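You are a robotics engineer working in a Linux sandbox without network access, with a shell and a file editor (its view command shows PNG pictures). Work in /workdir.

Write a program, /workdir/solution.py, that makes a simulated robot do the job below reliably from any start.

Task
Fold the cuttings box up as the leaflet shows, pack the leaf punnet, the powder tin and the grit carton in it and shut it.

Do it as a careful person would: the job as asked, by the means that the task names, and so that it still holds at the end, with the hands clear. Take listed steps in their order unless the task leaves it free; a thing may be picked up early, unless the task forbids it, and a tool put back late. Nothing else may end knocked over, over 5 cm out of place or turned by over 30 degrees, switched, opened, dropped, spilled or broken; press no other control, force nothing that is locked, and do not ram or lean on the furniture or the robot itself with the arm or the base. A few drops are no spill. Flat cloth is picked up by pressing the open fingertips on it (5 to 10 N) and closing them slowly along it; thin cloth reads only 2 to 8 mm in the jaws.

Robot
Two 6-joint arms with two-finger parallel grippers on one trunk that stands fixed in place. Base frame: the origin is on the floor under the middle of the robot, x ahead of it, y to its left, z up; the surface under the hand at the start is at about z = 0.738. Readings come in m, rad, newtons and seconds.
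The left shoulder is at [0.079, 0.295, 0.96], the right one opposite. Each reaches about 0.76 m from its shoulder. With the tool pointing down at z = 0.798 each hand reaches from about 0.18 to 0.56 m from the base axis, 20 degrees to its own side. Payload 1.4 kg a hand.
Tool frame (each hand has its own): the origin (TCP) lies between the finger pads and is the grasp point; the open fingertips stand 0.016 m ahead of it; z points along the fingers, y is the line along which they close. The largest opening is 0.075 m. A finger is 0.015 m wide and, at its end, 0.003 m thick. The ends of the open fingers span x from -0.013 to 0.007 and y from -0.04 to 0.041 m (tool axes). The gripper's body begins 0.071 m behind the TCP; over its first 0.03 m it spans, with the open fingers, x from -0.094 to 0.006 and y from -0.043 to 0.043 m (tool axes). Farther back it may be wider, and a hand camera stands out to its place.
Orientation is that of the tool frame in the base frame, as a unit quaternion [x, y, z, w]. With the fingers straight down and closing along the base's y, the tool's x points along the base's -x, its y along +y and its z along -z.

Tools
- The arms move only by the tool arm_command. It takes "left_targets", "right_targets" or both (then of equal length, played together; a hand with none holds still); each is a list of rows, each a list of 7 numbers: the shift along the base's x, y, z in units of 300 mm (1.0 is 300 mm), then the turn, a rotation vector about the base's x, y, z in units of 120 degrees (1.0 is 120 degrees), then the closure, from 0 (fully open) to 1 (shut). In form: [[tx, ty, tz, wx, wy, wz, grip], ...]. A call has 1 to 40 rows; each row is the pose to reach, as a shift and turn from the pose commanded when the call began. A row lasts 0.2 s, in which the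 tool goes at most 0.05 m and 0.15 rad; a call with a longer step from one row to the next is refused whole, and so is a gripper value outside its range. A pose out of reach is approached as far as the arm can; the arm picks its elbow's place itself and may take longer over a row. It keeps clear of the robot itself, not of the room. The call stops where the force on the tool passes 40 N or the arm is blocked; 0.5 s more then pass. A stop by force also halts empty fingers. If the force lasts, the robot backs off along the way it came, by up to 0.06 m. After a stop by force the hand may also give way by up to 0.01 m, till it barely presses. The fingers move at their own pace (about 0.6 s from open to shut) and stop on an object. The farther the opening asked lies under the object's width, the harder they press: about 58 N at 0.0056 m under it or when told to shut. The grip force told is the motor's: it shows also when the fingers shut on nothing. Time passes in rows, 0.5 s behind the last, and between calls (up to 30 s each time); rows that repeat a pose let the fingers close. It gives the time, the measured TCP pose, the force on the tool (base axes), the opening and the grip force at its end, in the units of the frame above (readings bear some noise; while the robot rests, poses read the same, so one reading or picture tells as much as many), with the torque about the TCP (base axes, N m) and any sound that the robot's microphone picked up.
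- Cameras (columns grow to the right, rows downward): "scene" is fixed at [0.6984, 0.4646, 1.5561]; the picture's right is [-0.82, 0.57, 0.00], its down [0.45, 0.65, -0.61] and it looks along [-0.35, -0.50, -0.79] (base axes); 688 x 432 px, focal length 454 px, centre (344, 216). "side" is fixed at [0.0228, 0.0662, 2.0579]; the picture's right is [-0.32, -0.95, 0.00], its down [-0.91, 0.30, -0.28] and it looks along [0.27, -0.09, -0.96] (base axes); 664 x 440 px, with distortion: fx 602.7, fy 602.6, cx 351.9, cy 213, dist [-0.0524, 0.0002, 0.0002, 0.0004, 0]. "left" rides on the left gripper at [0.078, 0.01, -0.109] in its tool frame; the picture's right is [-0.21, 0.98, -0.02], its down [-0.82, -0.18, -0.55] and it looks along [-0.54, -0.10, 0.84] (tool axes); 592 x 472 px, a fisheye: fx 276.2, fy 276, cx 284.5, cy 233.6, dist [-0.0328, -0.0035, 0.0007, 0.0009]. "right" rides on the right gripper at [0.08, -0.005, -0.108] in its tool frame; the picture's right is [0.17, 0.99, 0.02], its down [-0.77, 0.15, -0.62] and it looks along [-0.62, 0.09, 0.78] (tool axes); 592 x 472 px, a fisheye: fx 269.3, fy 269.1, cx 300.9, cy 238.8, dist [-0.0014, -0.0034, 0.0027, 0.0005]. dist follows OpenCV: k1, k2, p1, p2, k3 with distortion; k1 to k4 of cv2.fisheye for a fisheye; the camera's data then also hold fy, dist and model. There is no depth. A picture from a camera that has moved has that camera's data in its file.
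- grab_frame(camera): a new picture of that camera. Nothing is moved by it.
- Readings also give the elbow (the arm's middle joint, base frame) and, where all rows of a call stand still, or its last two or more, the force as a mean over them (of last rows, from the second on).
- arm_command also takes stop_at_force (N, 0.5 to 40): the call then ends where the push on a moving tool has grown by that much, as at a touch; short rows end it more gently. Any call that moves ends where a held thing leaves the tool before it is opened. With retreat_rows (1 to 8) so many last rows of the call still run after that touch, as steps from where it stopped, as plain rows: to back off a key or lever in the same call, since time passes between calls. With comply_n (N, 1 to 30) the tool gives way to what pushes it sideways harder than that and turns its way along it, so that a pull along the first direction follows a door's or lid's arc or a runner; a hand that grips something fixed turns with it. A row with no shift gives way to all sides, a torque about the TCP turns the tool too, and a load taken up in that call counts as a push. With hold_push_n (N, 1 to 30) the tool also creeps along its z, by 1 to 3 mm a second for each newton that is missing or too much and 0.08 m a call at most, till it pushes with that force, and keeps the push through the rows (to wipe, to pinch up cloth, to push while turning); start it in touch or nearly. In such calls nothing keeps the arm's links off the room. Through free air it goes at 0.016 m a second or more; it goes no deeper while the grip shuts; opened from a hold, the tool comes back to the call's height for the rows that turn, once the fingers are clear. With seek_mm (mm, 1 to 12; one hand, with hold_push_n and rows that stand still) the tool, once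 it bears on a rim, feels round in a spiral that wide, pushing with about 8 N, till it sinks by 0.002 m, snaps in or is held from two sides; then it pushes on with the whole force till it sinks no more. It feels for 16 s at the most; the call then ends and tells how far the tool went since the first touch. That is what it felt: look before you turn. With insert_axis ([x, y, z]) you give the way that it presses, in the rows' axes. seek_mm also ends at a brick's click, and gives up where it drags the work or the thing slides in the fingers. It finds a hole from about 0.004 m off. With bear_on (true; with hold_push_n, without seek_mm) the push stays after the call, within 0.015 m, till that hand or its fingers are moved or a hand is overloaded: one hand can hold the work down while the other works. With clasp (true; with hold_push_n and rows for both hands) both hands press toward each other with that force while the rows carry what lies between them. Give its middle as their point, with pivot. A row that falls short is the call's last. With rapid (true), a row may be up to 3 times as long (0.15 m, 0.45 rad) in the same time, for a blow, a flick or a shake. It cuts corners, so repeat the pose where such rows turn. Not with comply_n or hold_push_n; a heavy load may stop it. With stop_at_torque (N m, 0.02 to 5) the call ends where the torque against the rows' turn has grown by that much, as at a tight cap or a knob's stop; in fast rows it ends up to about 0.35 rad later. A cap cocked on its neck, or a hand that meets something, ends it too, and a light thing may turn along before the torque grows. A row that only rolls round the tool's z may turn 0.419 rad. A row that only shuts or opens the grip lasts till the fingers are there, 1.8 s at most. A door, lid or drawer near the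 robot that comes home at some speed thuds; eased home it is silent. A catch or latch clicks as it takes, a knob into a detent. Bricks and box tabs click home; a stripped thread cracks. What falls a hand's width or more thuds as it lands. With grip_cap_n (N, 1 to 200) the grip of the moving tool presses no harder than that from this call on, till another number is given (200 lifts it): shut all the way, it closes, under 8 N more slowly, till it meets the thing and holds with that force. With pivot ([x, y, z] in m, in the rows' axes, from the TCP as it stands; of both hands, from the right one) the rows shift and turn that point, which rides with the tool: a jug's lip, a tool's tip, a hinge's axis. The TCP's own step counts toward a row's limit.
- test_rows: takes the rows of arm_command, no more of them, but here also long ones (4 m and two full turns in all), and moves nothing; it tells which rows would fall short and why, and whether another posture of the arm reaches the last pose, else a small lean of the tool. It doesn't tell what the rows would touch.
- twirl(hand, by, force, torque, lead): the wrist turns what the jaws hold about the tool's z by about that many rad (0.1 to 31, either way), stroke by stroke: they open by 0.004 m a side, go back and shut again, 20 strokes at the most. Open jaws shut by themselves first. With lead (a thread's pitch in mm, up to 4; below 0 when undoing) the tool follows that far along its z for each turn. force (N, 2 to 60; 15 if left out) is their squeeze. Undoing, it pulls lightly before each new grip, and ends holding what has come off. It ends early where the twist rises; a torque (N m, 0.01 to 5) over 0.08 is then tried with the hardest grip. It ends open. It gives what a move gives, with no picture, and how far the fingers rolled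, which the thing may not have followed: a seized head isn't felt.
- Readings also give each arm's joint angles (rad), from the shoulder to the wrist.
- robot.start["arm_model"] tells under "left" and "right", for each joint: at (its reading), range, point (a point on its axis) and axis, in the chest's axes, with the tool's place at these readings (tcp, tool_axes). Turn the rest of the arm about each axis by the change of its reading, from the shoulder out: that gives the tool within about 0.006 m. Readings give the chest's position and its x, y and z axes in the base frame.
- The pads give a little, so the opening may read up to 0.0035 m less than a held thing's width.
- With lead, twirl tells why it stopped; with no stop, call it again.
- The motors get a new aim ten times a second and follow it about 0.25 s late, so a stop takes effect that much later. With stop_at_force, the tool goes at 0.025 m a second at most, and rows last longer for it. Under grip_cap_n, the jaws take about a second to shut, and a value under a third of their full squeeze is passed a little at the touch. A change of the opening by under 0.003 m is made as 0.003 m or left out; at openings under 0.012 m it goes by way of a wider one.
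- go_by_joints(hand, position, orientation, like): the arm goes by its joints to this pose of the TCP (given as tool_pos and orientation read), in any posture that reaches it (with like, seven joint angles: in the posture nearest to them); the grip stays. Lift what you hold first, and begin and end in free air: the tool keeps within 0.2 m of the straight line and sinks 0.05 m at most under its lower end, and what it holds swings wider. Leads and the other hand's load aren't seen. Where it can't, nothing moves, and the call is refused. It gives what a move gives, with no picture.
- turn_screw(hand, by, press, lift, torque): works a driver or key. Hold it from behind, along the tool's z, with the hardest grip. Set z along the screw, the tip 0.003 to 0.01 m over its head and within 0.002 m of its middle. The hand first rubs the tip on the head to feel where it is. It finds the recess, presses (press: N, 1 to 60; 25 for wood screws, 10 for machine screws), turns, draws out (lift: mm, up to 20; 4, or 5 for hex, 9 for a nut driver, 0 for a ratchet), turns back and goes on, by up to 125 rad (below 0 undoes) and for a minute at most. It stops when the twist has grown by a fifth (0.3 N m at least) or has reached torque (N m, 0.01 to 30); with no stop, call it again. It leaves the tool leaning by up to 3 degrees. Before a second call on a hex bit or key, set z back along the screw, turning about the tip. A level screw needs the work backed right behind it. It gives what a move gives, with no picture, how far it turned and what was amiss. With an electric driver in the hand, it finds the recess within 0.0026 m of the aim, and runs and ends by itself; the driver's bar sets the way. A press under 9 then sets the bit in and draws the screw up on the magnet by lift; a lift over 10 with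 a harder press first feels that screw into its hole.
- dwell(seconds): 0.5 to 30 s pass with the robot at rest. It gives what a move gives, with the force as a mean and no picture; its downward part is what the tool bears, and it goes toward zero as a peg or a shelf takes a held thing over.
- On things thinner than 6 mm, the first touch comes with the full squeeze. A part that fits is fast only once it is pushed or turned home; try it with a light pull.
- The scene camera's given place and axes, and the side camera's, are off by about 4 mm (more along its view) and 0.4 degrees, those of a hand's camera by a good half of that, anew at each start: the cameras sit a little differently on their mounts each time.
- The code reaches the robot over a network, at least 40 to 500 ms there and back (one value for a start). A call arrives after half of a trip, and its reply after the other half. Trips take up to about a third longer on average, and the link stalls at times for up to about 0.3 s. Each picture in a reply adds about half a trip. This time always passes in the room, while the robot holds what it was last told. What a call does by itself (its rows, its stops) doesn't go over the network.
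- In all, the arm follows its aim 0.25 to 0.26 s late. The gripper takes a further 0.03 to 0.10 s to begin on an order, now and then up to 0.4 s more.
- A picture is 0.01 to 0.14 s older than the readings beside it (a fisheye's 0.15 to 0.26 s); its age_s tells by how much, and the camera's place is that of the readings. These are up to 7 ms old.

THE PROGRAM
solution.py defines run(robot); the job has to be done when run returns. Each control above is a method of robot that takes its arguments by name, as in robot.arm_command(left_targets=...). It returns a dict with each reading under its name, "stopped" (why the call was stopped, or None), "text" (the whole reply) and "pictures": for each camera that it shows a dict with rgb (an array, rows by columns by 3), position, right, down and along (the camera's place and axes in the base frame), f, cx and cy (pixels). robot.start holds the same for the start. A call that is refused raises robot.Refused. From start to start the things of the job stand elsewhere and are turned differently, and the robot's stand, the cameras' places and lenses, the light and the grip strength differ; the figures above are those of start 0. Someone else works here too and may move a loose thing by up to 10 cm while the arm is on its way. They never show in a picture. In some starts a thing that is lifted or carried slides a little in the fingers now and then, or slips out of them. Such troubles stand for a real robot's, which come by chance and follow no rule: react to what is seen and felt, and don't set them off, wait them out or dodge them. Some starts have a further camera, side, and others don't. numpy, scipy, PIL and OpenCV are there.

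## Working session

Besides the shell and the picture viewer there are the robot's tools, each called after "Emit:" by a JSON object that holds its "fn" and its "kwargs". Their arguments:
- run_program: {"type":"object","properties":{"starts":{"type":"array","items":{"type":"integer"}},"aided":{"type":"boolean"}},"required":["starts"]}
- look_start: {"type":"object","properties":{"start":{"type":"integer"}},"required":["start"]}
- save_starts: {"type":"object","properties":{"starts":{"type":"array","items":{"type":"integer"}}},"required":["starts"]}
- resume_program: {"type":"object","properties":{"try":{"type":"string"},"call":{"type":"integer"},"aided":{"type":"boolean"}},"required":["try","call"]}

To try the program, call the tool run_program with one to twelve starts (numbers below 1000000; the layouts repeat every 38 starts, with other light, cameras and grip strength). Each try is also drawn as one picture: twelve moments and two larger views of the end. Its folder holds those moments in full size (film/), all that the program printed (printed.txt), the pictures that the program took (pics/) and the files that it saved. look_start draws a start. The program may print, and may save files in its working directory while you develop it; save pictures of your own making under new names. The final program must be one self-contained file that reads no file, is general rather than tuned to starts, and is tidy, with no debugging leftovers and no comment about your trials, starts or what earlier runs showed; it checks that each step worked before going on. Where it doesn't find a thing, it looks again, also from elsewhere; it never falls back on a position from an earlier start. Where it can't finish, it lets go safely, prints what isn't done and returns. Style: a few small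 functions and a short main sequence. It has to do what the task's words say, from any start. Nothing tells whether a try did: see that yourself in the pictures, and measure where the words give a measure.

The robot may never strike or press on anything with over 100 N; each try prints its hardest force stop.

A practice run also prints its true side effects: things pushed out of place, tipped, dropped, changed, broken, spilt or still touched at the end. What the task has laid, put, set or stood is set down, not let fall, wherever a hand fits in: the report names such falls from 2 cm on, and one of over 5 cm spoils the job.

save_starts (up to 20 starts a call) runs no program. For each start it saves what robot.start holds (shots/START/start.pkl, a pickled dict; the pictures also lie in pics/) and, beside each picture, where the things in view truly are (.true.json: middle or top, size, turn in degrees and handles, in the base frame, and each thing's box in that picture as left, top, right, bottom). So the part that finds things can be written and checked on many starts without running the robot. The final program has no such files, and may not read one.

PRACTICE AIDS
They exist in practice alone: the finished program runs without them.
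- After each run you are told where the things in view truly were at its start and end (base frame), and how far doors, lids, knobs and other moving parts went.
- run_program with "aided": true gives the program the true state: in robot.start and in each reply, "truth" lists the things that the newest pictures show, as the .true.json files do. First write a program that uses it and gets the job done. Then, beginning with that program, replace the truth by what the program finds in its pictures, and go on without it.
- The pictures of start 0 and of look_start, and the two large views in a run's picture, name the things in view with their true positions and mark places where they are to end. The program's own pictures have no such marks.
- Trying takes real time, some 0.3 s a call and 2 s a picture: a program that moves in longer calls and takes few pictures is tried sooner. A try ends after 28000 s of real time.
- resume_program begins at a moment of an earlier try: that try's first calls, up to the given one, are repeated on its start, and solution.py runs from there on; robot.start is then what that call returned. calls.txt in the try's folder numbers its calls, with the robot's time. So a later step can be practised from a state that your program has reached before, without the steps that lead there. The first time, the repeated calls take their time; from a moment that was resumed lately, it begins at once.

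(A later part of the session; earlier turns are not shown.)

```bash
cd /workdir/w; cat p/1_geo.py p/2_arm.py p/3_see.py
```

```text
"""Folds the cuttings box from its blank, packs the three things in it and shuts it.

Lengths are in mm, forces in N, joint angles in rad and all other angles in degrees. The room frame is the
robot's base frame with z = 0 on the table. The box frame has its origin under the middle of the box's floor,
y toward the lid and x toward the robot; it is left-handed where the lid lies to the robot's left.
"""
import re
from collections import namedtuple
from contextlib import suppress

import cv2
import numpy as np
from numpy.linalg import inv, norm
from scipy.optimize import least_squares, lsq_linear
from scipy.spatial.transform import Rotation

X, Y, Z = np.eye(3)
ROOM = np.eye(4)


class Failed(Exception):
    """A step could not be done."""


# ---------------------------------------------------------------- geometry

def unit(v):
    return v / (norm(v, axis=-1, keepdims=True) + 1e-12)


def rotation(vector):
    return cv2.Rodrigues(np.asarray(vector, float))[0]


def turn(axis, degrees):
    return rotation(axis * np.radians(degrees))


def pose(place=(0, 0, 0), axes=np.eye(3)):
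    result = np.eye(4)
    result[:3, :3], result[:3, 3] = axes, place
    return result


def flat_pose(x, y, yaw):
    return pose((x, y, 0), turn(Z, yaw))


def apply(frame, points):
    return np.asarray(points) @ frame[:3, :3].T + frame[:3, 3]


def gap(a, b):
    """The shift and the rotation vector that lead from pose a to pose b."""
    return np.r_[b[:3, 3] - a[:3, 3], Rotation.from_matrix(b[:3, :3] @ a[:3, :3].T).as_rotvec()]


def moved(a, by):
    return pose(a[:3, 3] + by[:3], rotation(by[3:]) @ a[:3, :3])


def aim(roll, tilt=0, heading=90):
    """Tool axes: fingers down, the hand's back toward roll, then the fingers leant by tilt toward heading."""
    return turn(turn(Z, heading) @ -Y, tilt) @ turn(Z, roll) @ np.diag([-1., 1, -1])


def nearest(angle, to, period=180):
    return (angle - to + period / 2) % period - period / 2 + to


# ---------------------------------------------------------------- the box

Panel = namedtuple('Panel', 'parent crease axis outline')


def whole(half):
    return half + [(-x, y) for x, y in half[::-1]]


def side_panels(s):
    """The panels on the near (s = 1) or the far (s = -1) side."""
    def outline(*corners):
        return [(s * x, y) for x, y in corners][::s]
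    return {
        ('side', s): Panel('floor', 81.5 * s * X, -s * Y, outline((81.5, -66), (132.6, -66), (132.6, 66), (81.5, 66))),
        ('ear', s, -1): Panel(('side', s), -66 * Y, -X,
                              outline((84.5, -125.6), (120.5, -125.6), (130.5, -107), (130.5, -66), (84.5, -66))),
        ('ear', s, 1): Panel(('side', s), 66 * Y, X,
                             outline((84.5, 66), (130.5, 66), (130.5, 105), (120.5, 124), (84.5, 124))),
        ('wing', s): Panel('lid', 77 * s * X, -s * Y,
                           outline((77, 125), (94, 133), (104, 145), (120, 173), (120, 225), (77, 241)))}


PANELS = {
    'floor': Panel(None, 0 * Y, X, whole([(81.5, -69), (81.5, 69)])),
    'front': Panel('floor', -69 * Y, -X, whole([(83, -120.2), (83, -69)])),
    'top': Panel('front', -120.2 * Y, -X, whole([(79, -127), (79, -120.2)])),
    'inner': Panel('top', -127 * Y, -X,
                   whole([(28, -175.6), (30, -178.7), (60, -178.7), (62, -175.6), (75.5, -175.6), (79, -127)])),
    'back': Panel('floor', 69 * Y, X, whole([(81.5, 69), (81.5, 120)])),
    'lid': Panel('back', 120 * Y, X, whole([(77, 120), (77, 248)])),
    'flap': Panel('lid', 248 * Y, X, whole([(72, 248), (60.5, 291)])),
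    **side_panels(1), **side_panels(-1)}
HALF_CARD = 1.5
PLACE = ('x', 'y', 'yaw')


def flat_box(x, y, yaw):
    """A box is a dict of its place and of the angle of each crease."""
    return {'x': x, 'y': y, 'yaw': yaw, **dict.fromkeys(PANELS, 0)}


def box_frame(box):
    frame = flat_pose(box['x'], box['y'], box['yaw'])
    return frame @ np.diag([1 if frame[0, 0] < 0 else -1, 1, 1, 1])


def panel_frames(box):
    frames = {None: box_frame(box) @ pose(HALF_CARD * Z)}
    for name, (parent, crease, axis, _) in PANELS.items():
        axes = turn(axis, box[name])
        frames[name] = frames[parent] @ pose(crease - axes @ crease, axes)
    return [frames[name] for name in PANELS]


def rim(outline, spacing=4):
    """Points along an outline, each with its outward direction."""
    corners = np.c_[outline, np.zeros(len(outline))]
    return np.array([(a + t * (b - a), np.cross(unit(b - a), Z)) for a, b in zip(corners, np.roll(corners, -1, 0))
                     for t in np.linspace(0, 1, 2 * int(1 + norm(b - a) / spacing), endpoint=False)[1::2]])


RIMS = [rim(panel.outline) for panel in PANELS.values()]
RIM_ENDS = np.cumsum([len(r) for r in RIMS])[:-1]


def box_edges(box):
    """For points on all panels' edges: their place, the way out of the panel, and the panel's normal."""
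    return np.concatenate([(apply(f, r[:, 0]), r[:, 1] @ f[:3, :3].T, np.tile(f[:3, 2], (len(r), 1)))
                           for f, r in zip(panel_frames(box), RIMS)], axis=1)


# ---------------------------------------------------------------- the arms

JOINTS = [0, 1, 3, 4, 5, 6]
TIP = np.array([-0.5, 0, 15.8])
STIFFNESS = np.array([80, 80, 80, 10, 10, 10]) * 1000.
FRICTION = np.array([2.8, 6, 5, 2.5, 2.5, 2.5]) / 1000
WRIST_LAG = np.array([0, 0, 0, .09, .09, .09])
JOINT_MARGIN = np.array([.03, .03, .35, .03, .03, .03])
LINK_WEIGHTS = np.array([12.8, 8.8, 4.4, 3.4, 5.9])
TABLE_GUESS = 738
# An arm's errors, as they are in the mean and how much they vary: joint zeros, sag per N m, its foot, its camera.
USUAL_ERRORS = np.array([[0, 0, .007, 0, 0, 0], [0, .0012, .0005, .011, .016, 0], [0, 0, 0, 0, -.02, 0], [0] * 6])
ERROR_SIZES = np.array([[.01, .01, .012, .045, .045, .045], [.0001, .0005, .0005, .004, .007, .001],
                        [7, 7, 12, .008, .01, .01], [2.3, 2.3, 2.5, .004, .004, .004]])


class Arm:
    """The kinematics of one arm, with the errors that part its readings from its true pose."""

    def __init__(self, start, name):
        model, chest = start['arm_model'][name], np.array(start['chest position'])
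        self.name, self.side = name, 1 if name == 'left' else -1
        self.zero, self.range = np.array(model['at'])[JOINTS], np.array(model['range'])[JOINTS].T
        self.points = 1000 * (np.array(model['point'])[JOINTS] + chest)
        self.axes = unit(np.array(model['axis'])[JOINTS])
        self.home = pose(1000 * (model['tcp'] + chest), Rotation.from_matrix(model['tool_axes']).as_matrix().T)
        self.errors, self.sliding = USUAL_ERRORS, np.zeros(6)
        self.note(start)
        self.restart()

    def note(self, reply):
        self.read = pose(1000 * np.array(reply[self.name + '_tool_pos']),
                         Rotation.from_quat(reply[self.name + '_orientation']).as_matrix())
        self.q = self.reach(self.read, np.array(reply[self.name + '_joint angles'])[JOINTS], margin=-.2)
        self.width = 1000 * reply[self.name + '_width']

    def restart(self):
        """Takes the measured state as the commanded one."""
        self.sent, self.q_goal, self.goal = self.read, self.q, self.tip()
        self.push, self.opening, self.last_row = np.zeros(3), self.width, (self.q, 0, self.width)

    def chain(self, q):
        """The tool's pose, and a point and the axis of each joint."""
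        frame, points, axes = np.eye(4), [], []
        for point, axis, angle in zip(self.points, self.axes, q - self.zero):
            points.append(apply(frame, point))
            axes.append(frame[:3, :3] @ axis)
            spin = rotation(axis * angle)
            frame = frame @ pose(point - spin @ point, spin)
        return frame @ self.home, np.array(points), np.array(axes)

    def torques(self, q, force, at):
        tool, points, axes = self.chain(q)
        return np.cross(axes, apply(tool, at) - points) @ force

    def load(self, q):
        """The torque of the arm's own weight on each joint, in N m."""
        tool, points, axes = self.chain(q)
        centres = np.r_[(points[1:4] + points[2:5]) / 2, [points[5], apply(tool, (-44, 0, -90))]]
        levers = np.cross(axes[:, None], centres - points[:, None])[..., 2]
        return -np.triu(levers, -1) @ LINK_WEIGHTS / 1000

    def bend(self, q):
        return self.errors[0] + self.errors[1] * self.load(q)

    def foot(self):
        return pose(self.points[0] - TABLE_GUESS * Z) @ moved(ROOM, self.errors[2]) @ pose(-self.points[0])

    def tool(self, q):
        return self.foot() @ self.chain(q + self.bend(q))[0]

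    def tip(self):
        return self.tool(self.q) @ pose(TIP)

    def reach(self, goal, q, margin, bend=0):
        """Joint angles for a pose; near the joints' limits the tool leans rather than missing its place."""
        low, high, weight = self.range[0] + margin, self.range[1] - margin, np.repeat([1, 16], 3)
        q = np.clip(q, low, high)
        for _ in range(30):
            tool, points, axes = self.chain(q + bend)
            jacobian = np.c_[np.cross(axes, tool[:3, 3] - points), axes] * weight
            bounds = np.maximum(low - q, -.3) - 1e-9, np.minimum(high - q, .3) + 1e-9
            change = lsq_linear(jacobian.T, weight * gap(tool, goal), bounds, 'bvls').x
            q = q + change
            if abs(change).max() < 1e-4:
                break
        return q

    def solve(self, tip, q):
        return self.reach(inv(self.foot()) @ tip @ pose(-TIP), q, JOINT_MARGIN, self.bend(q))

    def row(self, goal, push, at):
        """The joint aims that bring the soft arm to goal and press there, their change, and the opening."""
        q = self.solve(goal, self.q_goal)
        change = q - self.q_goal
        self.goal, self.q_goal, self.push = goal, q, push
        self.sliding = np.clip(self.sliding + change / .002, -1, 1)
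        aims = q + self.torques(q, push, TIP + at) / STIFFNESS + FRICTION * self.sliding
        self.last_row = aims, 0, self.opening
        return aims, change, self.opening

    def targets(self, rows):
        """Turns rows into those of arm_command, leading the wrist by its lag."""
        first, result = self.sent, []
        for i, (q, change, opening) in enumerate(rows):
            if i + 1 < len(rows):
                q = q + WRIST_LAG * (change + rows[i + 1][1]) / .4
            self.sent = self.chain(self.reach(self.chain(q)[0], q, .012))[0]
            result.append([*gap(first, self.sent) / np.repeat([300, np.radians(120)], 3),
                           np.clip(1 - opening / 75, 0, 1)])
        return np.array(result)


# ---------------------------------------------------------------- seeing

UNSEEN, TABLE, CARD, PUNNET, CARTON, TIN = range(6)
Sight = namedtuple('Sight', 'view camera weight')


def sample(image, pixels, method=cv2.INTER_NEAREST):
    return cv2.remap(image, pixels.astype(np.float32), None, method)


def block(xs, ys, zs):
    return np.stack(np.meshgrid(xs, ys, zs), -1).reshape(-1, 3)


def gripper_parts(width):
    """Corners of the gripper's convex parts in the tool frame."""
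    half = width / 2
    finger = np.r_[block((-8, 7), (half, half + 4), [17]), block((-45, 7), (half, half + 22), [-38]),
                   block((-80, 7), (half, half + 27), [-65])]
    return [finger, finger * (1, -1, 1), block((-94, 8), np.linspace(-1, 1, 5) * max(50, half + 30), (-64, -95)),
            block((-80, 0), (-40, 40), (-80, -140))]


def sort_pixels(rgb, clipped):
    """The kind of each pixel of a white-balanced picture. What is of no other kind may be the punnet."""
    red, yellow = np.moveaxis(-np.diff(np.log(rgb)), -1, 0)
    dark = rgb.max(-1) < 24
    greens = red[~dark & (red < -.09) & (red > -.4)]
    usual = np.median(greens) if len(greens) else -.2
    green = (red < .62 * usual) & (red > usual - .13)
    even = rgb[..., 1] * cv2.blur(1. * green, (61, 61)) < 1.15 * cv2.blur(green * rgb[..., 1], (61, 61))
    rules = {UNSEEN: dark, TABLE: green & even, TIN: (red > .4) & (red > yellow),
             CARTON: (yellow > .55) & (rgb[..., 0] > 90),
             CARD: (red > .02) & (red + yellow > .17) | clipped & (yellow > .09)}
    return np.uint8(np.select(list(rules.values()), list(rules), PUNNET))


def table_top(kinds):
    """The convex region that the table spans."""
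    table = cv2.morphologyEx(np.uint8(kinds == TABLE), cv2.MORPH_OPEN, np.ones((15, 15)))
    return cv2.fillConvexPoly(table, cv2.convexHull(cv2.findNonZero(table)), 1) if table.any() else table


class View:
    """A picture of a hand's camera, with its pixels sorted by their colour against the gripper's grey."""

    def __init__(self, picture, arm):
        self.lens, self.arm, self.q = picture, arm, arm.q
        axes = Rotation.from_matrix(np.c_[picture['right'], picture['down'], picture['along']]).as_matrix()
        self.mount = inv(arm.read) @ pose(1000 * np.array(picture['position']), axes)
        self.camera = self.expected()
        rgb = cv2.GaussianBlur(picture['rgb'].astype(np.float32), (0, 0), .8)
        grey = sample(rgb, self.project(block([0], range(-22, 23, 2), range(-90, -70, 2)), self.mount)[None])[0] + 8
        clipped = rgb[..., 0] > 240
        rgb = (rgb + 8) / np.median(grey / grey[:, 1:2], axis=0)
        self.redness = rgb[..., 0] - rgb[..., 1]
        self.kinds = sort_pixels(rgb, clipped)
        for part in gripper_parts(arm.width):
            cv2.fillConvexPoly(self.kinds, cv2.convexHull(self.project(part, self.mount).astype(np.int32)), UNSEEN)
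        self.evidence = table_top(self.kinds) * (np.float32(self.kinds == CARD) - (self.kinds == TABLE))

    def expected(self):
        """The camera's pose by the arm's model."""
        return self.arm.tool(self.q) @ self.mount @ moved(ROOM, self.arm.errors[3])

    def project(self, points, camera=None):
        lens = self.lens
        local = apply(inv(self.camera if camera is None else camera), points)
        off = norm(local[..., :2], axis=-1) + 1e-9
        angle = np.minimum(np.arctan2(off, local[..., 2]), 1.4)
        scale = angle * np.polyval([*lens['dist'][::-1], 1], angle ** 2) / off
        return local[..., :2] * scale[..., None] * (lens['f'], lens['fy']) + (lens['cx'], lens['cy'])

    def silhouette(self, points):
        mask = np.zeros_like(self.kinds)
        for outline in np.split(np.int32(16 * self.project(points)), RIM_ENDS):
            cv2.fillPoly(mask, [outline], 1, shift=4)
        return mask

    def trace(self, box, reach):
        """Seeks the box's outline within reach pixels; returns how far given edges lie from what was found."""
        points, outward, normal = box_edges(box)
        pixels = self.project(points)
        across = unit(self.project(points + np.cross(normal, outward)) - pixels)[:, ::-1] * (1, -1)
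        across *= np.sign(np.sum((self.project(points + outward) - pixels) * across, 1, keepdims=True))
        face = HALF_CARD * np.sign(np.sum((self.project(points + normal) - pixels) * across, 1, keepdims=True))
        hidden = sample(self.silhouette(points), pixels[:, None] + np.c_[[2, 6]] * across[:, None]).any(1)
        lines = self.project(points + face * normal)[:, None]
        lines = lines + np.arange(-reach - 5, reach + 5.1, .25)[:, None] * across[:, None]
        kinds, level = sample(self.kinds, lines), sample(self.redness, lines, cv2.INTER_CUBIC)
        step = (level[:, 16:-24] - level[:, 24:-16]) * (kinds[:, 8:-32] == CARD) * (kinds[:, 40:] == TABLE)
        keep = np.flatnonzero(~hidden & (step.max(1) > .2 * np.ptp(level, axis=1)))
        found = lines[keep, step[keep].argmax(1) + 20]

        def misfit(edges, camera=None):
            return np.sum((self.project((edges[0] + face * edges[2])[keep], camera) - found) * across[keep], 1)
        return misfit


def match(box, views):
    """How well the box covers the card and spares the table in these views."""
    points = box_edges(box)[0]
    return sum(view.evidence[view.silhouette(points) > 0].sum() for view in views)


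def search(box, views, names, steps):
    """Changes the named values of the box by ever smaller steps for as long as it matches better."""
    best = match(box, views)
    for step in steps:
        before = None
        while best != before:
            before = best
            for name, change in ((n, s * step / (3 if n == 'yaw' else 1)) for n in names for s in (1, -1)):
                trial = {**box, name: box[name] + change}
                if (score := match(trial, views)) > best:
                    best, box = score, trial
    return box


def find_blank(views):
    guesses = [search(flat_box(420, 0, yaw), views, PLACE, (60, 24)) for yaw in range(0, 360, 45)]
    guesses = sorted(guesses, key=lambda box: match(box, views))[-4:]
    return max((search(box, views, PLACE, (12, 6)) for box in guesses), key=lambda box: match(box, views))


def fit_box(box, views, spread):
    """Fits the values named in spread to the box's outline; spread tells how far each may be off."""
    names, sizes = list(spread), np.array(list(spread.values()))
    first, x = np.array([box[name] for name in names], float), np.zeros(len(names))

    def state(x):
        return {**box, **dict(zip(names, first + sizes * x))}

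    def misfit(x):
        edges = box_edges(state(x))
        return np.concatenate([x] + [trace(edges) / 2 for trace in traces])

    for reach in (12, 8, 5, 3):
        traces = [view.trace(state(x), reach) for view in views]
        x = least_squares(misfit, x, loss='soft_l1', f_scale=reach / 8, ftol=1e-3).x
    return state(x), np.sum(abs(misfit(x)[len(x):]) < 1)


def sight(view, blank):
    """Where a view's camera stood against the flat blank, and how surely; None if it shows too little of it."""
    blank = search(blank, [view], PLACE, (12, 6, 3))
    edges = box_edges(blank)
    for reach in (20, 12, 8, 4, 3):
        trace = view.trace(blank, reach)
        fit = least_squares(lambda x: np.r_[x / np.repeat([10, .04], 3), trace(edges, view.camera @ moved(ROOM, x))],
                            np.zeros(6), x_scale=np.repeat([1, .004], 3), loss='cauchy', f_scale=reach / 4, ftol=1e-4)
        view.camera = view.camera @ moved(ROOM, fit.x)
    view.fit = fit
    if np.sum(abs(fit.fun) < 1) < max(80, .75 * len(fit.fun)):
        return None
    spread = 2 * inv(fit.jac.T @ fit.jac) + np.diag(np.repeat([.4, .002], 3) ** 2)
    return Sight(view, inv(flat_pose(*map(blank.get, PLACE))) @ view.camera, inv(np.linalg.cholesky(spread)))


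def calibrate(arms, series):
    """Sets the arms' errors from series of (the blank, sights of it there); returns the blank at its last place."""
    def misfit(x):
        for arm, errors in zip(arms, x[:48].reshape(2, 4, 6)):
            arm.errors = USUAL_ERRORS + errors * ERROR_SIZES
        return np.concatenate([x[:48]] + [s.weight @ gap(ROOM, inv(flat_pose(*place) @ s.camera) @ s.view.expected())
                                          for place, (_, sights) in zip(x[48:].reshape(-1, 3), series) for s in sights])

    x = np.r_[np.zeros(48), [blank[name] for blank, _ in series for name in PLACE]]
    for scale in (30, 1.5):
        x = least_squares(misfit, x, loss='soft_l1', f_scale=scale, ftol=1e-3).x
    calibrate.rest = misfit(x)
    return flat_box(*x[-3:])
```

```bash
cd /workdir/w; cat p/4_things.py p/5_move.py p/5z_carry.py
```

```text
# ---------------------------------------------------------------- the table and the things on it

Thing = namedtuple('Thing', 'place heading length width')
NAMES = {PUNNET: 'leaf punnet', CARTON: 'grit carton', TIN: 'powder tin'}
USUAL_SIZES = {PUNNET: (70, 50), CARTON: (65, 42), TIN: (45, 45)}
THING_HEIGHT = 21
CELL = 2
GRID = np.stack(np.meshgrid(range(100, 800, CELL), range(-720, 720, CELL), [0], indexing='ij'), -1)[:, :, 0]


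def cells(points):
    return np.int32((np.asarray(points) - GRID[0, 0])[..., :2] / CELL + .5)


def disc(diameter):
    return cv2.getStructuringElement(cv2.MORPH_ELLIPSE, (diameter // CELL | 1,) * 2)


def clearance(free):
    return CELL * cv2.distanceTransform(np.uint8(free), cv2.DIST_L2, 5)


def top_view(views, height):
    """What the views show at each cell of GRID at this height; near views count most."""
    points, votes = GRID + height * Z, np.zeros(GRID.shape[:2] + (TIN + 1,))
    for view in views:
        weights = norm(points - view.camera[:3, 3], axis=-1, keepdims=True) ** -6
        votes += weights * (sample(view.kinds, view.project(points))[..., None] == range(TIN + 1))
    votes[..., UNSEEN] = 0
    return votes.argmax(-1)


def find_things(views):
    """The best blob for each kind of thing: of its colour and size, and with table or card all round it."""
    tops, feet = top_view(views, THING_HEIGHT), top_view(views, 3)
    found = {}
    for kind, usual in USUAL_SIZES.items():
        top, foot = (cv2.morphologyEx(np.uint8(level == kind), cv2.MORPH_CLOSE, disc(14)) for level in (tops, feet))
        count, blobs = cv2.connectedComponents(cv2.morphologyEx(top & foot & table_top(feet), cv2.MORPH_OPEN, disc(18)))
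        least = .75
        for blob in (np.uint8(blobs == i) for i in range(1, count)):
            middle, size, heading = cv2.minAreaRect(np.float32(GRID[blob > 0][:, :2]))
            length, width = np.sort(size)[::-1] + CELL
            around = tops[cv2.dilate(blob, disc(30)) > cv2.dilate(blob, disc(20))]
            doubt = abs(np.log(np.divide((length, width), usual))).sum() + 1 - np.isin(around, (TABLE, CARD)).mean()
            find_things.all.append((kind, middle, round(length), round(width), round(doubt, 2)))
            if doubt < least:
                least, found[kind] = doubt, Thing(np.r_[middle, 0], heading + 90 * (size[0] < size[1]), length, width)
    return found


find_things.all = []
# ---------------------------------------------------------------- moving and looking

# A pose on a hand's way: the tool's point `at` (from the shut fingertips) is at `place` and presses with `push`.
Way = namedtuple('Way', 'place axes opening push at seconds', defaults=(None, 0 * Z, 0 * Z, 0))
ROW_TIME, MOST_ROWS = .2, 40


class Stopped(Failed):
    """The robot stopped a move."""


def stay(way, seconds):
    return way._replace(seconds=seconds)


class Job:
    """The robot and what it knows of the box and the things. `fore` is the arm at the box's front."""

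    def __init__(self, robot):
        self.robot, self.arms = robot, [Arm(robot.start, name) for name in ('left', 'right')]
        self.box, self.things, self.series, self.clicks = flat_box(380, 45, 180), {}, [], 0

    @property
    def frame(self):
        return box_frame(self.box)

    @property
    def fore(self):
        return self.arms[int(self.frame[1, 1] > 0)]

    @property
    def rear(self):
        return self.arms[int(self.frame[1, 1] <= 0)]

    def go(self, arm, *ways, **options):
        self.move({arm: ways}, **options)

    def both(self, *pairs, **options):
        self.move(dict(zip((self.fore, self.rear), zip(*pairs))), **options)

    def move(self, paths, frame=None, speed=120, spin=35, **options):
        """Leads arms together through their ways, which are in the box frame unless another is given."""
        frame = self.frame if frame is None else frame
        mirror = np.diag([1, np.sign(np.linalg.det(frame)), 1, 1])
        rows = {arm: [] for arm in paths}
        for ways in zip(*paths.values()):
            legs, times = [], [ROW_TIME]
            for arm, way in zip(paths, ways):
                at, push = apply(mirror, way.at), frame[:3, :3] @ way.push
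                first = arm.goal @ pose(at)
                change = gap(first, frame @ pose(way.place, way.axes) @ mirror)
                legs.append((arm, at, first, change, arm.push, push))
                times += [way.seconds, norm(change[:3]) / speed, np.degrees(norm(change[3:])) / spin,
                          norm(push - arm.push) / 20]
                if way.opening not in (None, arm.opening):
                    times.append(.4 + abs(way.opening - arm.opening) / 45)
                    arm.opening = way.opening
            count = int(np.ceil(max(times) / ROW_TIME - 1e-6))
            for arm, at, first, change, before, push in legs:
                rows[arm] += [arm.row(moved(first, t * change) @ pose(-at), before + t * (push - before), at)
                              for t in np.arange(1, count + 1) / count]
        for i in range(0, len(rows[arm]), MOST_ROWS):
            self.send({arm: rows[arm][i:i + MOST_ROWS] for arm in rows}, options)

    def send(self, rows, options):
        """Plays rows. Where card merely leaves the jaws the robot stops too; then both arms go on as they were."""
        targets = {arm.name + '_targets': arm.targets(rows[arm]) for arm in rows}
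        strides = [norm(np.diff(t[:, :6], axis=0, prepend=0).reshape(-1, 2, 3), axis=2) for t in targets.values()]
        reply = self.robot.arm_command(**{name: t.tolist() for name, t in targets.items()},
                                       rapid=bool(np.any(np.concatenate(strides) > (.16, .069))), **options)
        self.clicks += reply['text'].count('click')
        for arm in self.arms:
            arm.note(reply)
        why = reply['stopped']
        if why and 'left the tool' in why:
            done = int(re.search(r'\d+', why + ' 1').group()) - 1
            rest = {arm: rows[arm][done:] + rows[arm][-1:] for arm in rows}
            count = max(map(len, rest.values()))
            for arm in self.arms:
                arm.sent = arm.read
            self.send({arm: rest.get(arm, [arm.last_row] * count) for arm in self.arms}, {})
        elif why:
            for arm in self.arms:
                arm.restart()
            raise Stopped(why)

    def rise(self, *arms, height=80, loosen=0):
        """Takes the push off these hands, opens them by `loosen`, and lifts them straight up."""
        paths = {}
        for arm in arms:
            place, axes = arm.goal[:3, 3], arm.goal[:3, :3]
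            paths[arm] = (Way(place, axes, min(75, arm.width + loosen) if loosen else None),
                          Way((*place[:2], max(height, place[2])), axes))
        self.move(paths, ROOM)

    def park(self, *arms):
        self.rise(*arms)
        self.move({arm: [Way((0, -210, 130), aim(150)) if arm is self.fore else Way((0, 310, 130), aim(210))]
                   for arm in arms}, speed=200)

    def see(self, ways, frame=None):
        self.move({arm: (way, stay(way, .6)) for arm, way in ways.items()}, frame, speed=180)
        return [View(self.robot.grab_frame(camera=arm.name)['pictures'][arm.name], arm) for arm in ways]

    def see_box(self, height=130):
        self.rise(*self.arms, height=height - 30)
        return self.see({self.fore: Way((0, -75, height), aim(90), 0), self.rear: Way((0, 225, height), aim(270), 0)})

    def look(self, hoped, height=130):
        """Sees where the box is and how far the creases in `hoped` are folded, then parks both hands."""
        for extra in (0, 60):
            views = self.see_box(height + extra)
            box = search({**self.box, **hoped}, views, PLACE, (24, 12, 4))
            for name in [*hoped] * 2:
                box = max(({**box, name: angle} for angle in (box[name], *range(-6, 125, 6))),
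                          key=lambda trial: match(trial, views) - 2 * abs(trial[name] - hoped[name]))
            box = search(box, views, PLACE, (4, 2))
            spread = {**dict.fromkeys([*PANELS][1:], 2), **dict.fromkeys(hoped, 5), 'x': 5, 'y': 5, 'yaw': 2}
            box, fitted = fit_box(box, views, spread)
            if fitted > 120:
                self.box = box
                return self.park(*self.arms)
        raise Failed('the box cannot be made out')

    def until(self, done, act, hoped, what, height=130):
        """Acts and looks until done() holds."""
        for _ in range(4):
            try:
                act()
            except Stopped:
                self.rise(*self.arms, height=height, loosen=10)
            self.look(hoped, height)
            if done():
                return
        raise Failed(what)


# ---------------------------------------------------------------- carrying things

def bearing(arm, place):
    return np.degrees(np.arctan2(*(place - arm.points[0])[1::-1]))


def grasp_for(job, kind):
    """The arm that is nearer to a thing, and its tool axes for taking it across its width."""
    place, heading = job.things[kind][:2]
    arm = job.arms[int(place[1] < 0)]
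    roll = bearing(arm, place) if kind == TIN else nearest(heading, bearing(arm, place))
    return arm, aim(roll, np.clip((290 - place[0]) / 4, 0, 16), 180)


def pick(job, kind):
    """Looks at a thing from above and grips it; returns the arm."""
    for attempt in range(8):
        before = job.things[kind]
        arm, axes = grasp_for(job, kind)
        job.rise(*job.arms)
        job.move({a: [Way((360, 320 * a.side, 130), aim(-20 * a.side))] for a in job.arms}, ROOM, speed=200)
        job.go(arm, Way(before.place + 100 * Z, axes, 75), frame=ROOM, speed=180, grip_cap_n=200)
        thing = find_things(job.see({arm: Way(before.place + 70 * Z, axes)}, ROOM)).get(kind)
        job.things[kind] = thing or find_things(survey(job, 25 * (attempt % 3))).get(kind, before)
        if thing is None or norm(thing.place - before.place) > 20 or grasp_for(job, kind)[0] is not arm:
            continue
        axes = axes @ turn(Z, 0 if kind == TIN else nearest(before.heading - thing.heading, 0))
        job.go(arm, Way(thing.place + 45 * Z, axes, min(75, thing.width + 22)), Way(thing.place + 7 * Z, axes),
               frame=ROOM, speed=50)
        job.go(arm, Way(thing.place + 7 * Z, axes, 0, seconds=2.5), frame=ROOM, grip_cap_n=8)
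        if abs(arm.width - thing.width) < 12 and arm.tip()[2, 3] < 14:
            return arm
        job.rise(arm, loosen=20)
    raise Failed(f'the {NAMES[kind]} could not be picked up')


def set_down(job, arm, place, axes, frame=None):
    """Lowers what a hand holds and lets go of it; tells whether it came down all the way."""
    job.go(arm, Way(place + 22 * Z, axes), frame=frame)
    job.go(arm, Way(place, axes), Way(place, axes, None, -.7 * Z, seconds=.6), frame=frame, speed=25)
    if arm.tip()[2, 3] > place[2] + 9:
        return False
    job.go(arm, Way(place, axes, arm.width + 7, seconds=1.2), Way(place + 50 * Z, axes), frame=frame, speed=60)
    return True


def set_aside(job, kind, spot):
    """Moves a thing low over the table to a free spot."""
    for _ in range(4):
        arm = pick(job, kind)
        held, width = arm.tip(), arm.width
        place, swivel = held[:3, 3], bearing(arm, spot) - bearing(arm, held[:3, 3])
        end, axes = spot + place[2] * Z, turn(Z, swivel) @ held[:3, :3]
        job.go(arm, Way(place + 38 * Z, held[:3, :3]), Way(end + 38 * Z, axes), frame=ROOM, speed=100)
        kept = arm.width > width - 8
        set_down(job, arm, end, axes, ROOM)
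        job.rise(arm, loosen=10)
        if kept:
            job.things[kind] = job.things[kind]._replace(place=spot, heading=job.things[kind].heading + swivel)
            return
    raise Failed(f'the {NAMES[kind]} could not be set aside')
```

```bash
cd /workdir/w; cat p/6_ready.py p/7_fold.py p/8_shut.py
```

```text
# ---------------------------------------------------------------- getting ready

MIDDLE = np.array([0, 30, 3.])


def survey(job, shift=0):
    """Pictures of the whole work area."""
    job.rise(*job.arms, height=120)
    return [view for x, y, tilt in ((330, 150, 0), (420, 150, 20), (420, 360, 20), (330, 360, 0))
            for view in job.see({arm: Way((x + shift / 2, arm.side * (y + shift), 200), aim(0, tilt, 0), 0)
                                 for arm in job.arms}, ROOM)]


def learn_arms(job, blank, views):
    """Finds the arms' errors and the blank's place from views of it; tells whether both hands saw enough of it."""
    sights = [s for s in (sight(view, blank) for view in views) if s]
    if any(sum(s.view.arm is arm for s in sights) < 2 for arm in job.arms):
        return False
    job.series.append((blank, sights))
    job.box = calibrate(job.arms, job.series)
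    for view in views:
        view.camera = view.expected()
    return True


def look_round(job):
    """Finds the blank and the three things; returns a map of the table."""
    for shift in (0, 50, -30):
        views = survey(job, shift)
        if learn_arms(job, find_blank(views), views):
            job.things.update(find_things(views))
            if len(job.things) == len(NAMES):
                return top_view(views, 0)
    raise Failed('the blank or one of the things was not found')


def work_place(job, ground):
    """Where the blank is best folded: across the robot's front, on the table and short of what stands behind."""
    band = np.isin(ground, (TABLE, CARD, CARTON, TIN)) & (table_top(ground) > 0)
    band |= norm(GRID - job.things[PUNNET].place, axis=-1) < 65
    band = cv2.morphologyEx(np.uint8(band), cv2.MORPH_CLOSE, disc(16))[:, abs(GRID[0, :, 1]) < 180].all(1)
    taken = GRID[~band, 0, 0]
    near, far = taken[taken < 400].max(initial=100), taken[taken > 480].min(initial=800)
    yaw = nearest(0, job.box['yaw'])
    work_place.limits = near, far
    return flat_box(np.clip(np.clip(385, near + 95, far - 155), 365, 412), -45 * np.cos(np.radians(yaw)), yaw)


def handy(places):
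    """Whether an upright hand can take a thing there."""
    return (places[..., 0] > 290) & (np.hypot(places[..., 0] - 60, abs(places[..., 1]) - 300) < 450)


def make_room(job, ground, target):
    """Sets aside the things that lie in the blank's way or are awkward to reach."""
    swept = np.zeros(ground.shape, np.uint8)
    ends = np.r_[box_edges(job.box)[0], box_edges(target)[0]]
    cv2.fillConvexPoly(swept, cv2.convexHull(cells(ends)[:, ::-1].copy()), 1)
    room = clearance(swept == 0)
    for kind in sorted(NAMES, key=lambda k: -abs(job.things[k].place[1])):
        place = job.things[kind].place
        if room[tuple(cells(place))] > job.things[kind].length / 2 + 35 and handy(place):
            continue
        side = np.sign(place[1])
        others = [norm(GRID - thing.place, axis=-1) - 45 for k, thing in job.things.items() if k != kind]
        ground[(norm(GRID - place, axis=-1) < 60) & (table_top(ground) > 0)] = TABLE
        table = cv2.morphologyEx(np.uint8(ground == TABLE), cv2.MORPH_CLOSE, disc(16))
        merit = np.min([clearance(table), room - 40, *others], axis=0).clip(max=60)
        merit -= norm(GRID - (380, 360 * side, 0), axis=-1) / 10 + 1000 * ~(handy(GRID + 15 * X) & handy(GRID - 15 * X))
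        spot = GRID.reshape(-1, 3)[merit.argmax()]
        set_aside(job, kind, spot)


def drag(job, target):
    """Slides the blank toward target under one fingertip of each hand."""
    first, last = apply(job.frame, MIDDLE), apply(box_frame(target), MIDDLE)
    angle = np.clip(target['yaw'] - job.box['yaw'], -40, 40)

    def path(arm):
        spots = [first + t * (last - first) + turn(Z, angle * (t - .5)) @ Y * 105 * arm.side
                 for t in np.linspace(0, 1, 6)]
        axes = aim(-65 * arm.side, 20, -85 * arm.side)
        pulls = 2.5 * unit(np.gradient(spots, axis=0)) - 5 * Z
        return [Way(spots[0] + 60 * Z, axes, 0), Way(spots[0] + 14 * Z, axes), Way(spots[0], axes),
                Way(spots[0], axes, 0, -2 * Z, seconds=.6), Way(spots[0], axes, 0, -5 * Z, seconds=.4),
                *(Way(spot, axes, 0, pull) for spot, pull in zip(spots, pulls)),
                Way(spots[-1], axes, 0, pulls[-1], seconds=.4), Way(spots[-1], axes, 0, -2 * Z, seconds=.4),
                Way(spots[-1] + 15 * Z, axes)]

    job.move({arm: path(arm)[:2] for arm in job.arms}, ROOM)
    job.move({arm: path(arm)[2:] for arm in job.arms}, ROOM, speed=35)


def lay_out_blank(job):
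    """Brings the blank to where both hands can work on it, and there learns the arms' errors closely."""
    ground = look_round(job)
    target = work_place(job, ground)
    make_room(job, ground, target)
    for _ in range(9):
        views = job.see({arm: Way((400, 140 * arm.side, 170), aim(0, 8, 0), 0) for arm in job.arms}, ROOM)
        job.box = fit_box(find_blank(views), views, {'x': 10, 'y': 10, 'yaw': 4})[0]
        job.box['yaw'] = nearest(job.box['yaw'], target['yaw'], 360)
        if all(abs(job.box[name] - target[name]) < most for name, most in zip(PLACE, (6, 12, 2.5))):
            break
        drag(job, target)
    else:
        raise Failed('the blank could not be slid into reach')
    for _ in range(2):
        views = job.see_box()
        for arm, s, y0 in ((job.fore, 1, 0), (job.rear, -1, 130)):
            job.park(*job.arms)
            for x, y, z, roll, tilt in ((0, -110, 70, 0, 0), (-30, -110, 70, 0, 45), (-80, -90, 80, 50, 0),
                                        (-30, 40, 80, 0, 20), (-70, -30, 70, -45, 0), (-70, -60, 80, -90, 30),
                                        (70, -60, 80, -90, 30), (60, -20, 70, -90, 0)):
                views += job.see({arm: Way((x, y0 + s * y, z), aim(180 + s * roll, s * tilt))})
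        if learn_arms(job, job.box, views):
            return job.look({})
    raise Failed('the blank cannot be made out')


# ---------------------------------------------------------------- folding

def hold_down(job, arm, y, axes, force=24, height=75):
    spot = np.array([0, y, 3])
    job.go(arm, Way(spot + height * Z, axes, 0), Way(spot + 12 * Z, axes))
    job.go(arm, Way(spot, axes), Way(spot, axes, 0, -2 * Z, seconds=.4), Way(spot, axes, 0, -force * Z), speed=30)


def nip(job, arm, crease, out, length, axes, rocks=(14, 22)):
    """Starts a fold: one finger presses behind the crease, the other grips the panel's edge, and the hand rocks."""
    axis, finger, spot = np.cross(out, Z), np.sign(axes[:, 1] @ out), crease - 5 * out + HALF_CARD * Z

    def way(angle, span, opening, force=0, height=0, share=0, seconds=0):
        rock = turn(axis, angle)
        return Way(spot + height * Z + rock @ out * span * share, rock @ axes, opening,
                   -force * Z - .2 * max(force - 4, 0) * out, finger * span * (share - .5) * Y, seconds)

    span, wide = length + 5, length + 10
    job.go(arm, way(-3, wide, wide, height=70), way(-3, wide, wide, height=12))
    job.go(arm, way(-3, wide, wide), way(-3, wide, wide, 2, share=.2, seconds=.4), way(-3, wide, wide, 26, share=.2),
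           way(-3, span, 0, 26, share=.2, seconds=1), speed=30, grip_cap_n=10)
    for angle in rocks:
        job.go(arm, way(angle, span, 0, 26, seconds=1.6), way(angle, span, 0, 26, seconds=2.6))
    job.go(arm, way(15, span, 0, 26), way(15, span, span + 8, 3, seconds=.4), way(15, span + 8, None),
           way(15, span + 8, None, height=30), way(0, span + 8, None, height=70))


def swing(job, arm, crease, out, length, axes, lean, angle, seconds, moment, last):
    """Lifts a started panel on one fingertip and holds it overfolded, so that it springs back to about upright."""
    axis, edge, opening = np.cross(out, Z), length * out - HALF_CARD * Z, 48
    tilt = turn(axis, -lean)
    at = (-6 * np.sign(axes[2, 0].round(2)), opening / 2 * np.sign(axes[:, 1] @ out), 0)

    def way(place, push=0 * Z):
        return Way(crease + place, tilt @ axes, opening, push, at)

    def under(fold, effort=0, off=0, height=0):
        return way(turn(axis, fold) @ edge - 11 * tilt @ Z + off * out + height * Z,
                   -effort * moment / length * turn(axis, -20 - lean) @ out)

    def behind(fold, effort):
        return way(turn(axis, fold) @ (edge - 11 * out), effort * moment / (length - 11) * turn(axis, fold) @ Z)

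    job.go(arm, under(15, 0, 12, 70), under(15, 0, 12, 10))
    job.go(arm, under(15, 0, 10), under(15, 0, -3), speed=30)
    job.go(arm, under(18, .6), under(35, 1.2), speed=30)
    job.go(arm, under(55, 1.05), under(90 - lean, 1.05), speed=40)
    job.go(arm, *(behind(fold, 1.1) for fold in range(100, angle - 10, 20)), stay(behind(angle, last), .4),
           stay(behind(angle, last), seconds), speed=40)
    job.go(arm, behind(.85 * angle, .5), behind(.68 * angle, .1), behind(.53 * angle, 0),
           way(turn(axis, angle / 2) @ edge + 15 * Z + 8 * out), speed=50)
    job.rise(arm)


def raise_sides(job):
    def flat():
        return [s for s in (-1, 1) if job.box['side', s] < 74]

    def act():
        for s in flat()[::-1]:
            if job.box['side', s] < 14:
                nip(job, job.fore, np.array([81.5 * s, -20, HALF_CARD]), s * X, 51, aim(90))
        job.go(job.fore, Way((-120, -50, 90), aim(90, 30)))
        hold_down(job, job.rear, 45, aim(270, -38))
        for s in flat():
            swing(job, job.fore, np.array([81.5 * s, -40, HALF_CARD]), s * X, 51, aim(90, 30),
                  lean=7 + 2 * s, angle=146, seconds=8, moment=160, last=2.6)

    job.until(lambda: not flat(), act, {('side', -1): 85, ('side', 1): 85}, 'the sides are not up')


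def fold_ear(job, arm, s, end):
    """Pinches an ear and turns it in, well past the right angle to which it springs back."""
    first = max(job.box['ear', s, end], 0)

    def way(fold, opening, height=30, off=0, lead=0):
        place = (81.5 * s, 66 * end, 0) + turn(Z, fold * s * end) @ (off * s, 46 * end, height)
        return Way(place, aim(180 + (fold + lead - 90) * s * end), opening)

    job.go(arm, way(first, 54, 70, 6, 10 + 10 * s), way(first, 54, 30, 6, 10 + 10 * s))
    job.go(arm, way(first + 8 + 8 * s, 0, 30, 2, 2 + 2 * s), grip_cap_n=20)
    job.go(arm, *(way(fold, 0) for fold in np.linspace(first + 23, 143, 7)), stay(way(143, 0), 6))
    job.go(arm, way(120, 0), way(95, 0), way(86, 0), way(86, 16), way(86, 16, 70))


def fold_ears(job, end):
    def out():
        return [s for s in (-1, 1) if job.box['ear', s, end] < 60]

    def act():
        if end < 0:
            hold_down(job, job.rear, 145, aim(270, -35), 20)
        else:
            hold_down(job, job.fore, -95, aim(180, 30))
        for s in out():
            fold_ear(job, job.fore if end < 0 else job.rear, s, end)

    job.until(lambda: not out(), act, {('ear', -1, end): 84, ('ear', 1, end): 84}, 'the ears are not folded in')


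def fold_ears_in(job):
    fold_ears(job, -1)
    fold_ears(job, 1)


def outer_finger(y, z, tilt, opening, push=(0, 0)):
    """A way of the fore hand's finger that is farther from the lid."""
    return Way((0, y, z), aim(180, tilt), opening, (0, *push), opening / 2 * Y)


def lift_front(job):
    """Gets a finger under the inner wall, lifts the front wall by it and starts the crease at the wall's top."""
    def arc(y, z, radius, angle, tilt, moment=140):
        cos, sin = np.cos(np.radians(angle)), np.sin(np.radians(angle))
        return outer_finger(y - radius * cos, z + radius * sin, tilt, 42, np.array([sin, cos]) * moment / radius)

    arm = job.fore
    job.go(arm, outer_finger(-190, 40, 20, 42), outer_finger(-190, 12, 20, 42), grip_cap_n=200)
    job.go(arm, outer_finger(-186, 3.5, 20, 42), outer_finger(-173, 3.5, 20, 42), speed=30)
    job.go(arm, outer_finger(-172, 5, 20, 42, (1.5, .5)), outer_finger(-168, 19, 20, 42, (1.3, .5)), speed=30)
    job.go(arm, *(arc(-69, HALF_CARD, *point) for point in (
        (98, 25, 20), (94, 40, 25), (84, 55, 35), (76, 72, 40), (72, 86, 40), (71, 97, 40))), speed=40)
    job.go(arm, *(stay(arc(-69, 53, 22, angle, 90 - .4 * angle, 170), 1) for angle in (125, 145, 165, 185)), speed=30)
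    job.go(arm, *(stay(arc(-64, 53, 22, angle, 10, 170), 1.4) for angle in (205, 225, 225, 225)), speed=30)
    job.go(arm, arc(-66, 53, 30, 220, 10, 50), arc(-66, 53, 40, 190, 20, 0), arc(-66, 53, 50, 160, 30, 0),
           outer_finger(-50, 115, 30, 42), speed=50)


def lock_front(job):
    """One finger backs the front wall while the other folds the inner wall over the ears and presses it home."""
    def fork(angle, radius, tilt, push, wall=-70.5, shut=False):
        _, y, z = (0, -66, 54) + turn(X, -angle) @ Y * -radius
        cos, sin = np.cos(np.radians(tilt)), np.sin(np.radians(tilt))
        span = (y - wall) / cos if tilt > 0 else (y - wall) * cos + (z - 53) * sin
        return Way((0, y, z), aim(180, tilt), 0 if shut else span, (0, *push), -span / 2 * Y, 2 * shut)

    arm = job.fore
    job.go(arm, outer_finger(-160, 110, 30, 42), outer_finger(-160, 28, 60, 50), grip_cap_n=200)
    job.go(arm, outer_finger(-125, 32, 60, 50, (.3, 0)), outer_finger(-100, 36, 60, 50, (1, -.5)),
           outer_finger(-79, 33, 58, 50, (2, -1)), speed=35)
    job.go(arm, fork(150, 28, 42, (1.5, -2), -78), fork(175, 28, 30, (1, -3.5), -77), speed=30)
    for way in (fork(200, 31, 12, (1, -5), -75), fork(220, 38, -3, (1, -5), -73), fork(238, 45, -15, (0, -4), -72)):
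        job.go(arm, way, speed=30)
    for angle, radius, tilt, down, grip in ((250, 42, -15, 0, 15), (262, 39, -12, 0, 30), (262, 37, 0, 0, 30),
                                            (262, 37, 0, 10, 8)):
        job.go(arm, fork(angle, radius, tilt, (0, -down), shut=True), speed=30, grip_cap_n=grip)
    job.go(arm, stay(outer_finger(-76, 18, 0, 20), 2), outer_finger(-80, 80, 0, 28))


def fold_front(job):
    def act():
        if job.box['front'] + job.box['top'] + job.box['inner'] < 14:
            nip(job, job.fore, np.array([0, -127, HALF_CARD]), -Y, 48.6, aim(180), (16, 26, 34))
        hold_down(job, job.rear, 40, aim(270, -42))
        if job.box['top'] < 25:
            lift_front(job)
        lock_front(job)

    job.until(lambda: job.clicks >= 2 and job.box['front'] > 85, act, {'front': 90, 'top': 85, 'inner': 95},
              'the front wall is not locked')


def raise_wings_and_flap(job):
    def flat():
        return [s for s in (-1, 1) if job.box['wing', s] < 87]

    def act():
        for s in flat()[::-1]:
            if job.box['wing', s] < 14:
                nip(job, job.rear, np.array([77 * s, 200, HALF_CARD]), s * X, 43, aim(270))
        if job.box['flap'] < 14:
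            nip(job, job.rear, np.array([0, 248, HALF_CARD]), Y, 43, aim(180))
        job.go(job.rear, Way((0, 300, 100), aim(270, -36)))
        hold_down(job, job.fore, 145, aim(180, 20), height=100)
        for s in flat():
            swing(job, job.rear, np.array([77 * s, 208, HALF_CARD]), s * X, 43, aim(270, -36),
                  lean=6 + s, angle=168, seconds=1, moment=120, last=1.6)
        if job.box['flap'] < 66:
            job.go(job.rear, Way((0, 310, 100), aim(180, -15)))
            swing(job, job.rear, np.array([0, 248, HALF_CARD]), Y, 43, aim(180),
                  lean=15, angle=135, seconds=2, moment=130, last=1.1)

    job.until(lambda: not flat() and job.box['flap'] >= 66, act, {('wing', -1): 93, ('wing', 1): 93, 'flap': 77},
              "the lid's wings and flap are not up")


# ---------------------------------------------------------------- packing and shutting

def put_in(job, kind, x, y):
    """Carries a thing to its spot in the box; if it does not go down there, sets it back where it lay."""
    arm = pick(job, kind)
    held, width = arm.tip(), arm.width
    place, axes = held[:3, 3], held[:3, :3]
    s = 1 if arm is job.rear else -1
    gate, slot = Way((0, 80 + 230 * s, 78), aim(180 + 30 * s)), aim(180 if kind == CARTON else 180 + 90 * s)
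    job.go(arm, Way((*place[:2], 45), axes), frame=ROOM)
    job.go(arm, gate, Way((x, y, 78), slot))
    if arm.width > width - 8 and not set_down(job, arm, np.array([x, y, place[2] + 2 * HALF_CARD]), slot):
        job.go(arm, Way((x, y, 78), slot), gate)
        job.go(arm, Way((*place[:2], 45), axes), frame=ROOM)
        set_down(job, arm, place, axes, ROOM)
        job.rise(arm, loosen=10)


def packed(job, kind):
    """Looks into the box for a thing."""
    job.park(*job.arms)
    for arm, way in ((job.fore, Way((0, 65, 100), aim(90), 75)), (job.rear, Way((0, -60, 100), aim(270), 75))):
        thing = find_things(job.see({arm: way})).get(kind)
        job.park(arm)
        if thing:
            job.things[kind] = thing
            return all(abs(apply(inv(job.frame), thing.place)[:2]) < (55, 48))
    return False


def pack(job):
    end = np.sign(apply(inv(job.frame), job.things[TIN].place)[1])
    for kind, x, y in ((PUNNET, -36, 2), (CARTON, 31, 4 - 23 * end), (TIN, 31, 4 + 29 * end)):
        for _ in range(4):
            put_in(job, kind, x, y)
            if packed(job, kind):
                break
        else:
            raise Failed(f'the {NAMES[kind]} is not packed')
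    job.look({})


def on_lid(angle, distance, off=1):
    """A place over the lid's outside, with the back wall upright, and the direction into the lid there."""
    axes = turn(X, 90 + angle)
    return (0, 69, 52.5) + axes @ (0, distance, -HALF_CARD - off), axes @ Z


def start_back_wall(job):
    """One hand holds the front wall while the other lifts the lid by a wing, so that it stays off the table."""
    def wall(height, opening, force=0):
        return Way((-38, -66, height), aim(180, 12, 0), opening, -force * Z)

    def wing(angle, opening=0, height=0, effort=0):
        lift = turn(X, angle)
        return Way((75, 69, HALF_CARD + height) + lift @ (0, 130, 26), aim(270, .2 * angle - 12), opening,
                   effort * lift @ (0, .5, 1.2))

    job.go(job.fore, wall(80, 30), wall(32, 30))
    job.go(job.fore, stay(wall(32, 0), 1.6), wall(32, 0, 8), grip_cap_n=20)
    job.go(job.rear, wing(0, 26, 50), wing(0, 26))
    job.go(job.rear, stay(wing(0), 1.6), grip_cap_n=12)
    job.go(job.rear, *(wing(angle, effort=1) for angle in (15, 35, 52, 64)), stay(wing(64, effort=1), 8), speed=60)
    job.go(job.rear, wing(50, effort=.7), wing(37), stay(wing(37, 20), 1), wing(37, 20, 40), speed=60)
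    job.go(job.rear, Way((90, 300, 160), aim(220, -30)))
    job.go(job.fore, wall(32, 0), wall(32, 24), wall(70, 24))


def raise_back_wall(job):
    """The fore hand backs the box while the rear hand pushes the back wall upright and the lid half over."""
    def stop(force, y=-72, z=40):
        return outer_finger(y, z, 60, 0, (force, -.3 * force))

    def under(radius, angle, tilt, effort=1):
        lift = turn(X, angle)
        return Way((0, 69, HALF_CARD) + lift @ Y * radius, aim(180, -tilt), 56,
                   effort * lift @ (0, -.7, 160 / radius), 28 * Y)

    def over(angle, tilt):
        place, inward = on_lid(angle, 42, 1.5)
        return Way(place, aim(180, -tilt), 56, 3.3 * inward, 28 * Y)

    job.go(job.rear, Way((0, 290, 80), aim(180, -65), 56, at=28 * Y), grip_cap_n=200)
    job.go(job.fore, stop(0, -95, 65), stop(0, -85), grip_cap_n=200)
    job.both((stop(0, -80), under(150, 24, 65, 0)), (stop(1), under(95, 38, 65, .3)), speed=50)
    job.both((stop(2), under(84, 55, 63)), (stop(2), under(82, 75, 60)), speed=40)
    job.both((stop(3), over(28, 60)), speed=40)
    job.both((stop(2), over(44, 58)), (stop(1), over(57, 52)), speed=30)


def tuck_lid(job):
    """The rear hand holds the back wall while the fore hand cups the lid's end, tucks the flap in and presses."""
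    def back(push, down=1, tilt=62, opening=56):
        return Way((0, 71.5, 37), aim(180, -tilt), opening, (0, -push, -down), -opening / 2 * Y)

    def cup(angle, distance, push=0, down=0, tilt=16, off=1, opening=40):
        return Way(on_lid(angle, distance, off)[0], aim(180, tilt), opening, (0, push, -down), -opening / 2 * Y)

    job.go(job.rear, back(1.5, 3.5, 46), speed=30)
    job.go(job.fore, outer_finger(-125, 52, 60, 0), outer_finger(-115, 155, 60, 40), cup(36, 112))
    job.both((cup(48, 110), back(1.5, 3, 46)), (cup(57, 106, 1, 1.5), back(2, 2, 48)), speed=30)
    job.both((cup(61, 93, 3.5, 2.5), back(3.5)), speed=20)
    job.both((cup(67, 93, 3.3, 4), back(3.4)), speed=20)
    job.both((cup(75, 93, 3, 5, 12), back(3.2)), speed=20)
    job.both((cup(81, 94, 1, 5, -4), back(2.5)), speed=20)
    job.both((cup(90, 98, 0, 8, -12), back(3, 0)), (stay(cup(90, 98, 0, 8, -12), 5), back(3, 0)), speed=20)
    job.go(job.rear, back(0, 0, 62, 62), Way((0, 120, 110), aim(180, -50)))
    job.park(job.rear)
    job.go(job.fore, cup(90, 98, tilt=-12, opening=46), cup(90, 98, tilt=-12, off=40, opening=46), speed=30)


def shut(job):
    def act():
        if job.box['back'] < 14:
            start_back_wall(job)
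        raise_back_wall(job)
        tuck_lid(job)

    job.until(lambda: job.box['back'] > 83 and job.box['back'] + job.box['lid'] > 176, act,
              {'back': 88, 'lid': 92, 'flap': 88}, 'the lid is not shut', height=190)


STEPS = (('laying out the blank', lay_out_blank), ('sides up', raise_sides), ('ears in', fold_ears_in),
         ('front wall up and locked', fold_front), ('wings and flap up', raise_wings_and_flap),
         ('packing', pack), ('back wall up and lid shut', shut))


def run(robot):
    job = Job(robot)
    for number, (_, step) in enumerate(STEPS):
        try:
            step(job)
        except (Failed, robot.Refused) as why:
            print(f'Stopped: {why}. Not done: {", ".join(name for name, _ in STEPS[number:])}.')
            with suppress(Failed, robot.Refused):
                job.rise(*job.arms, height=150, loosen=10)
            return
    print('The box is folded, packed and shut.')
```

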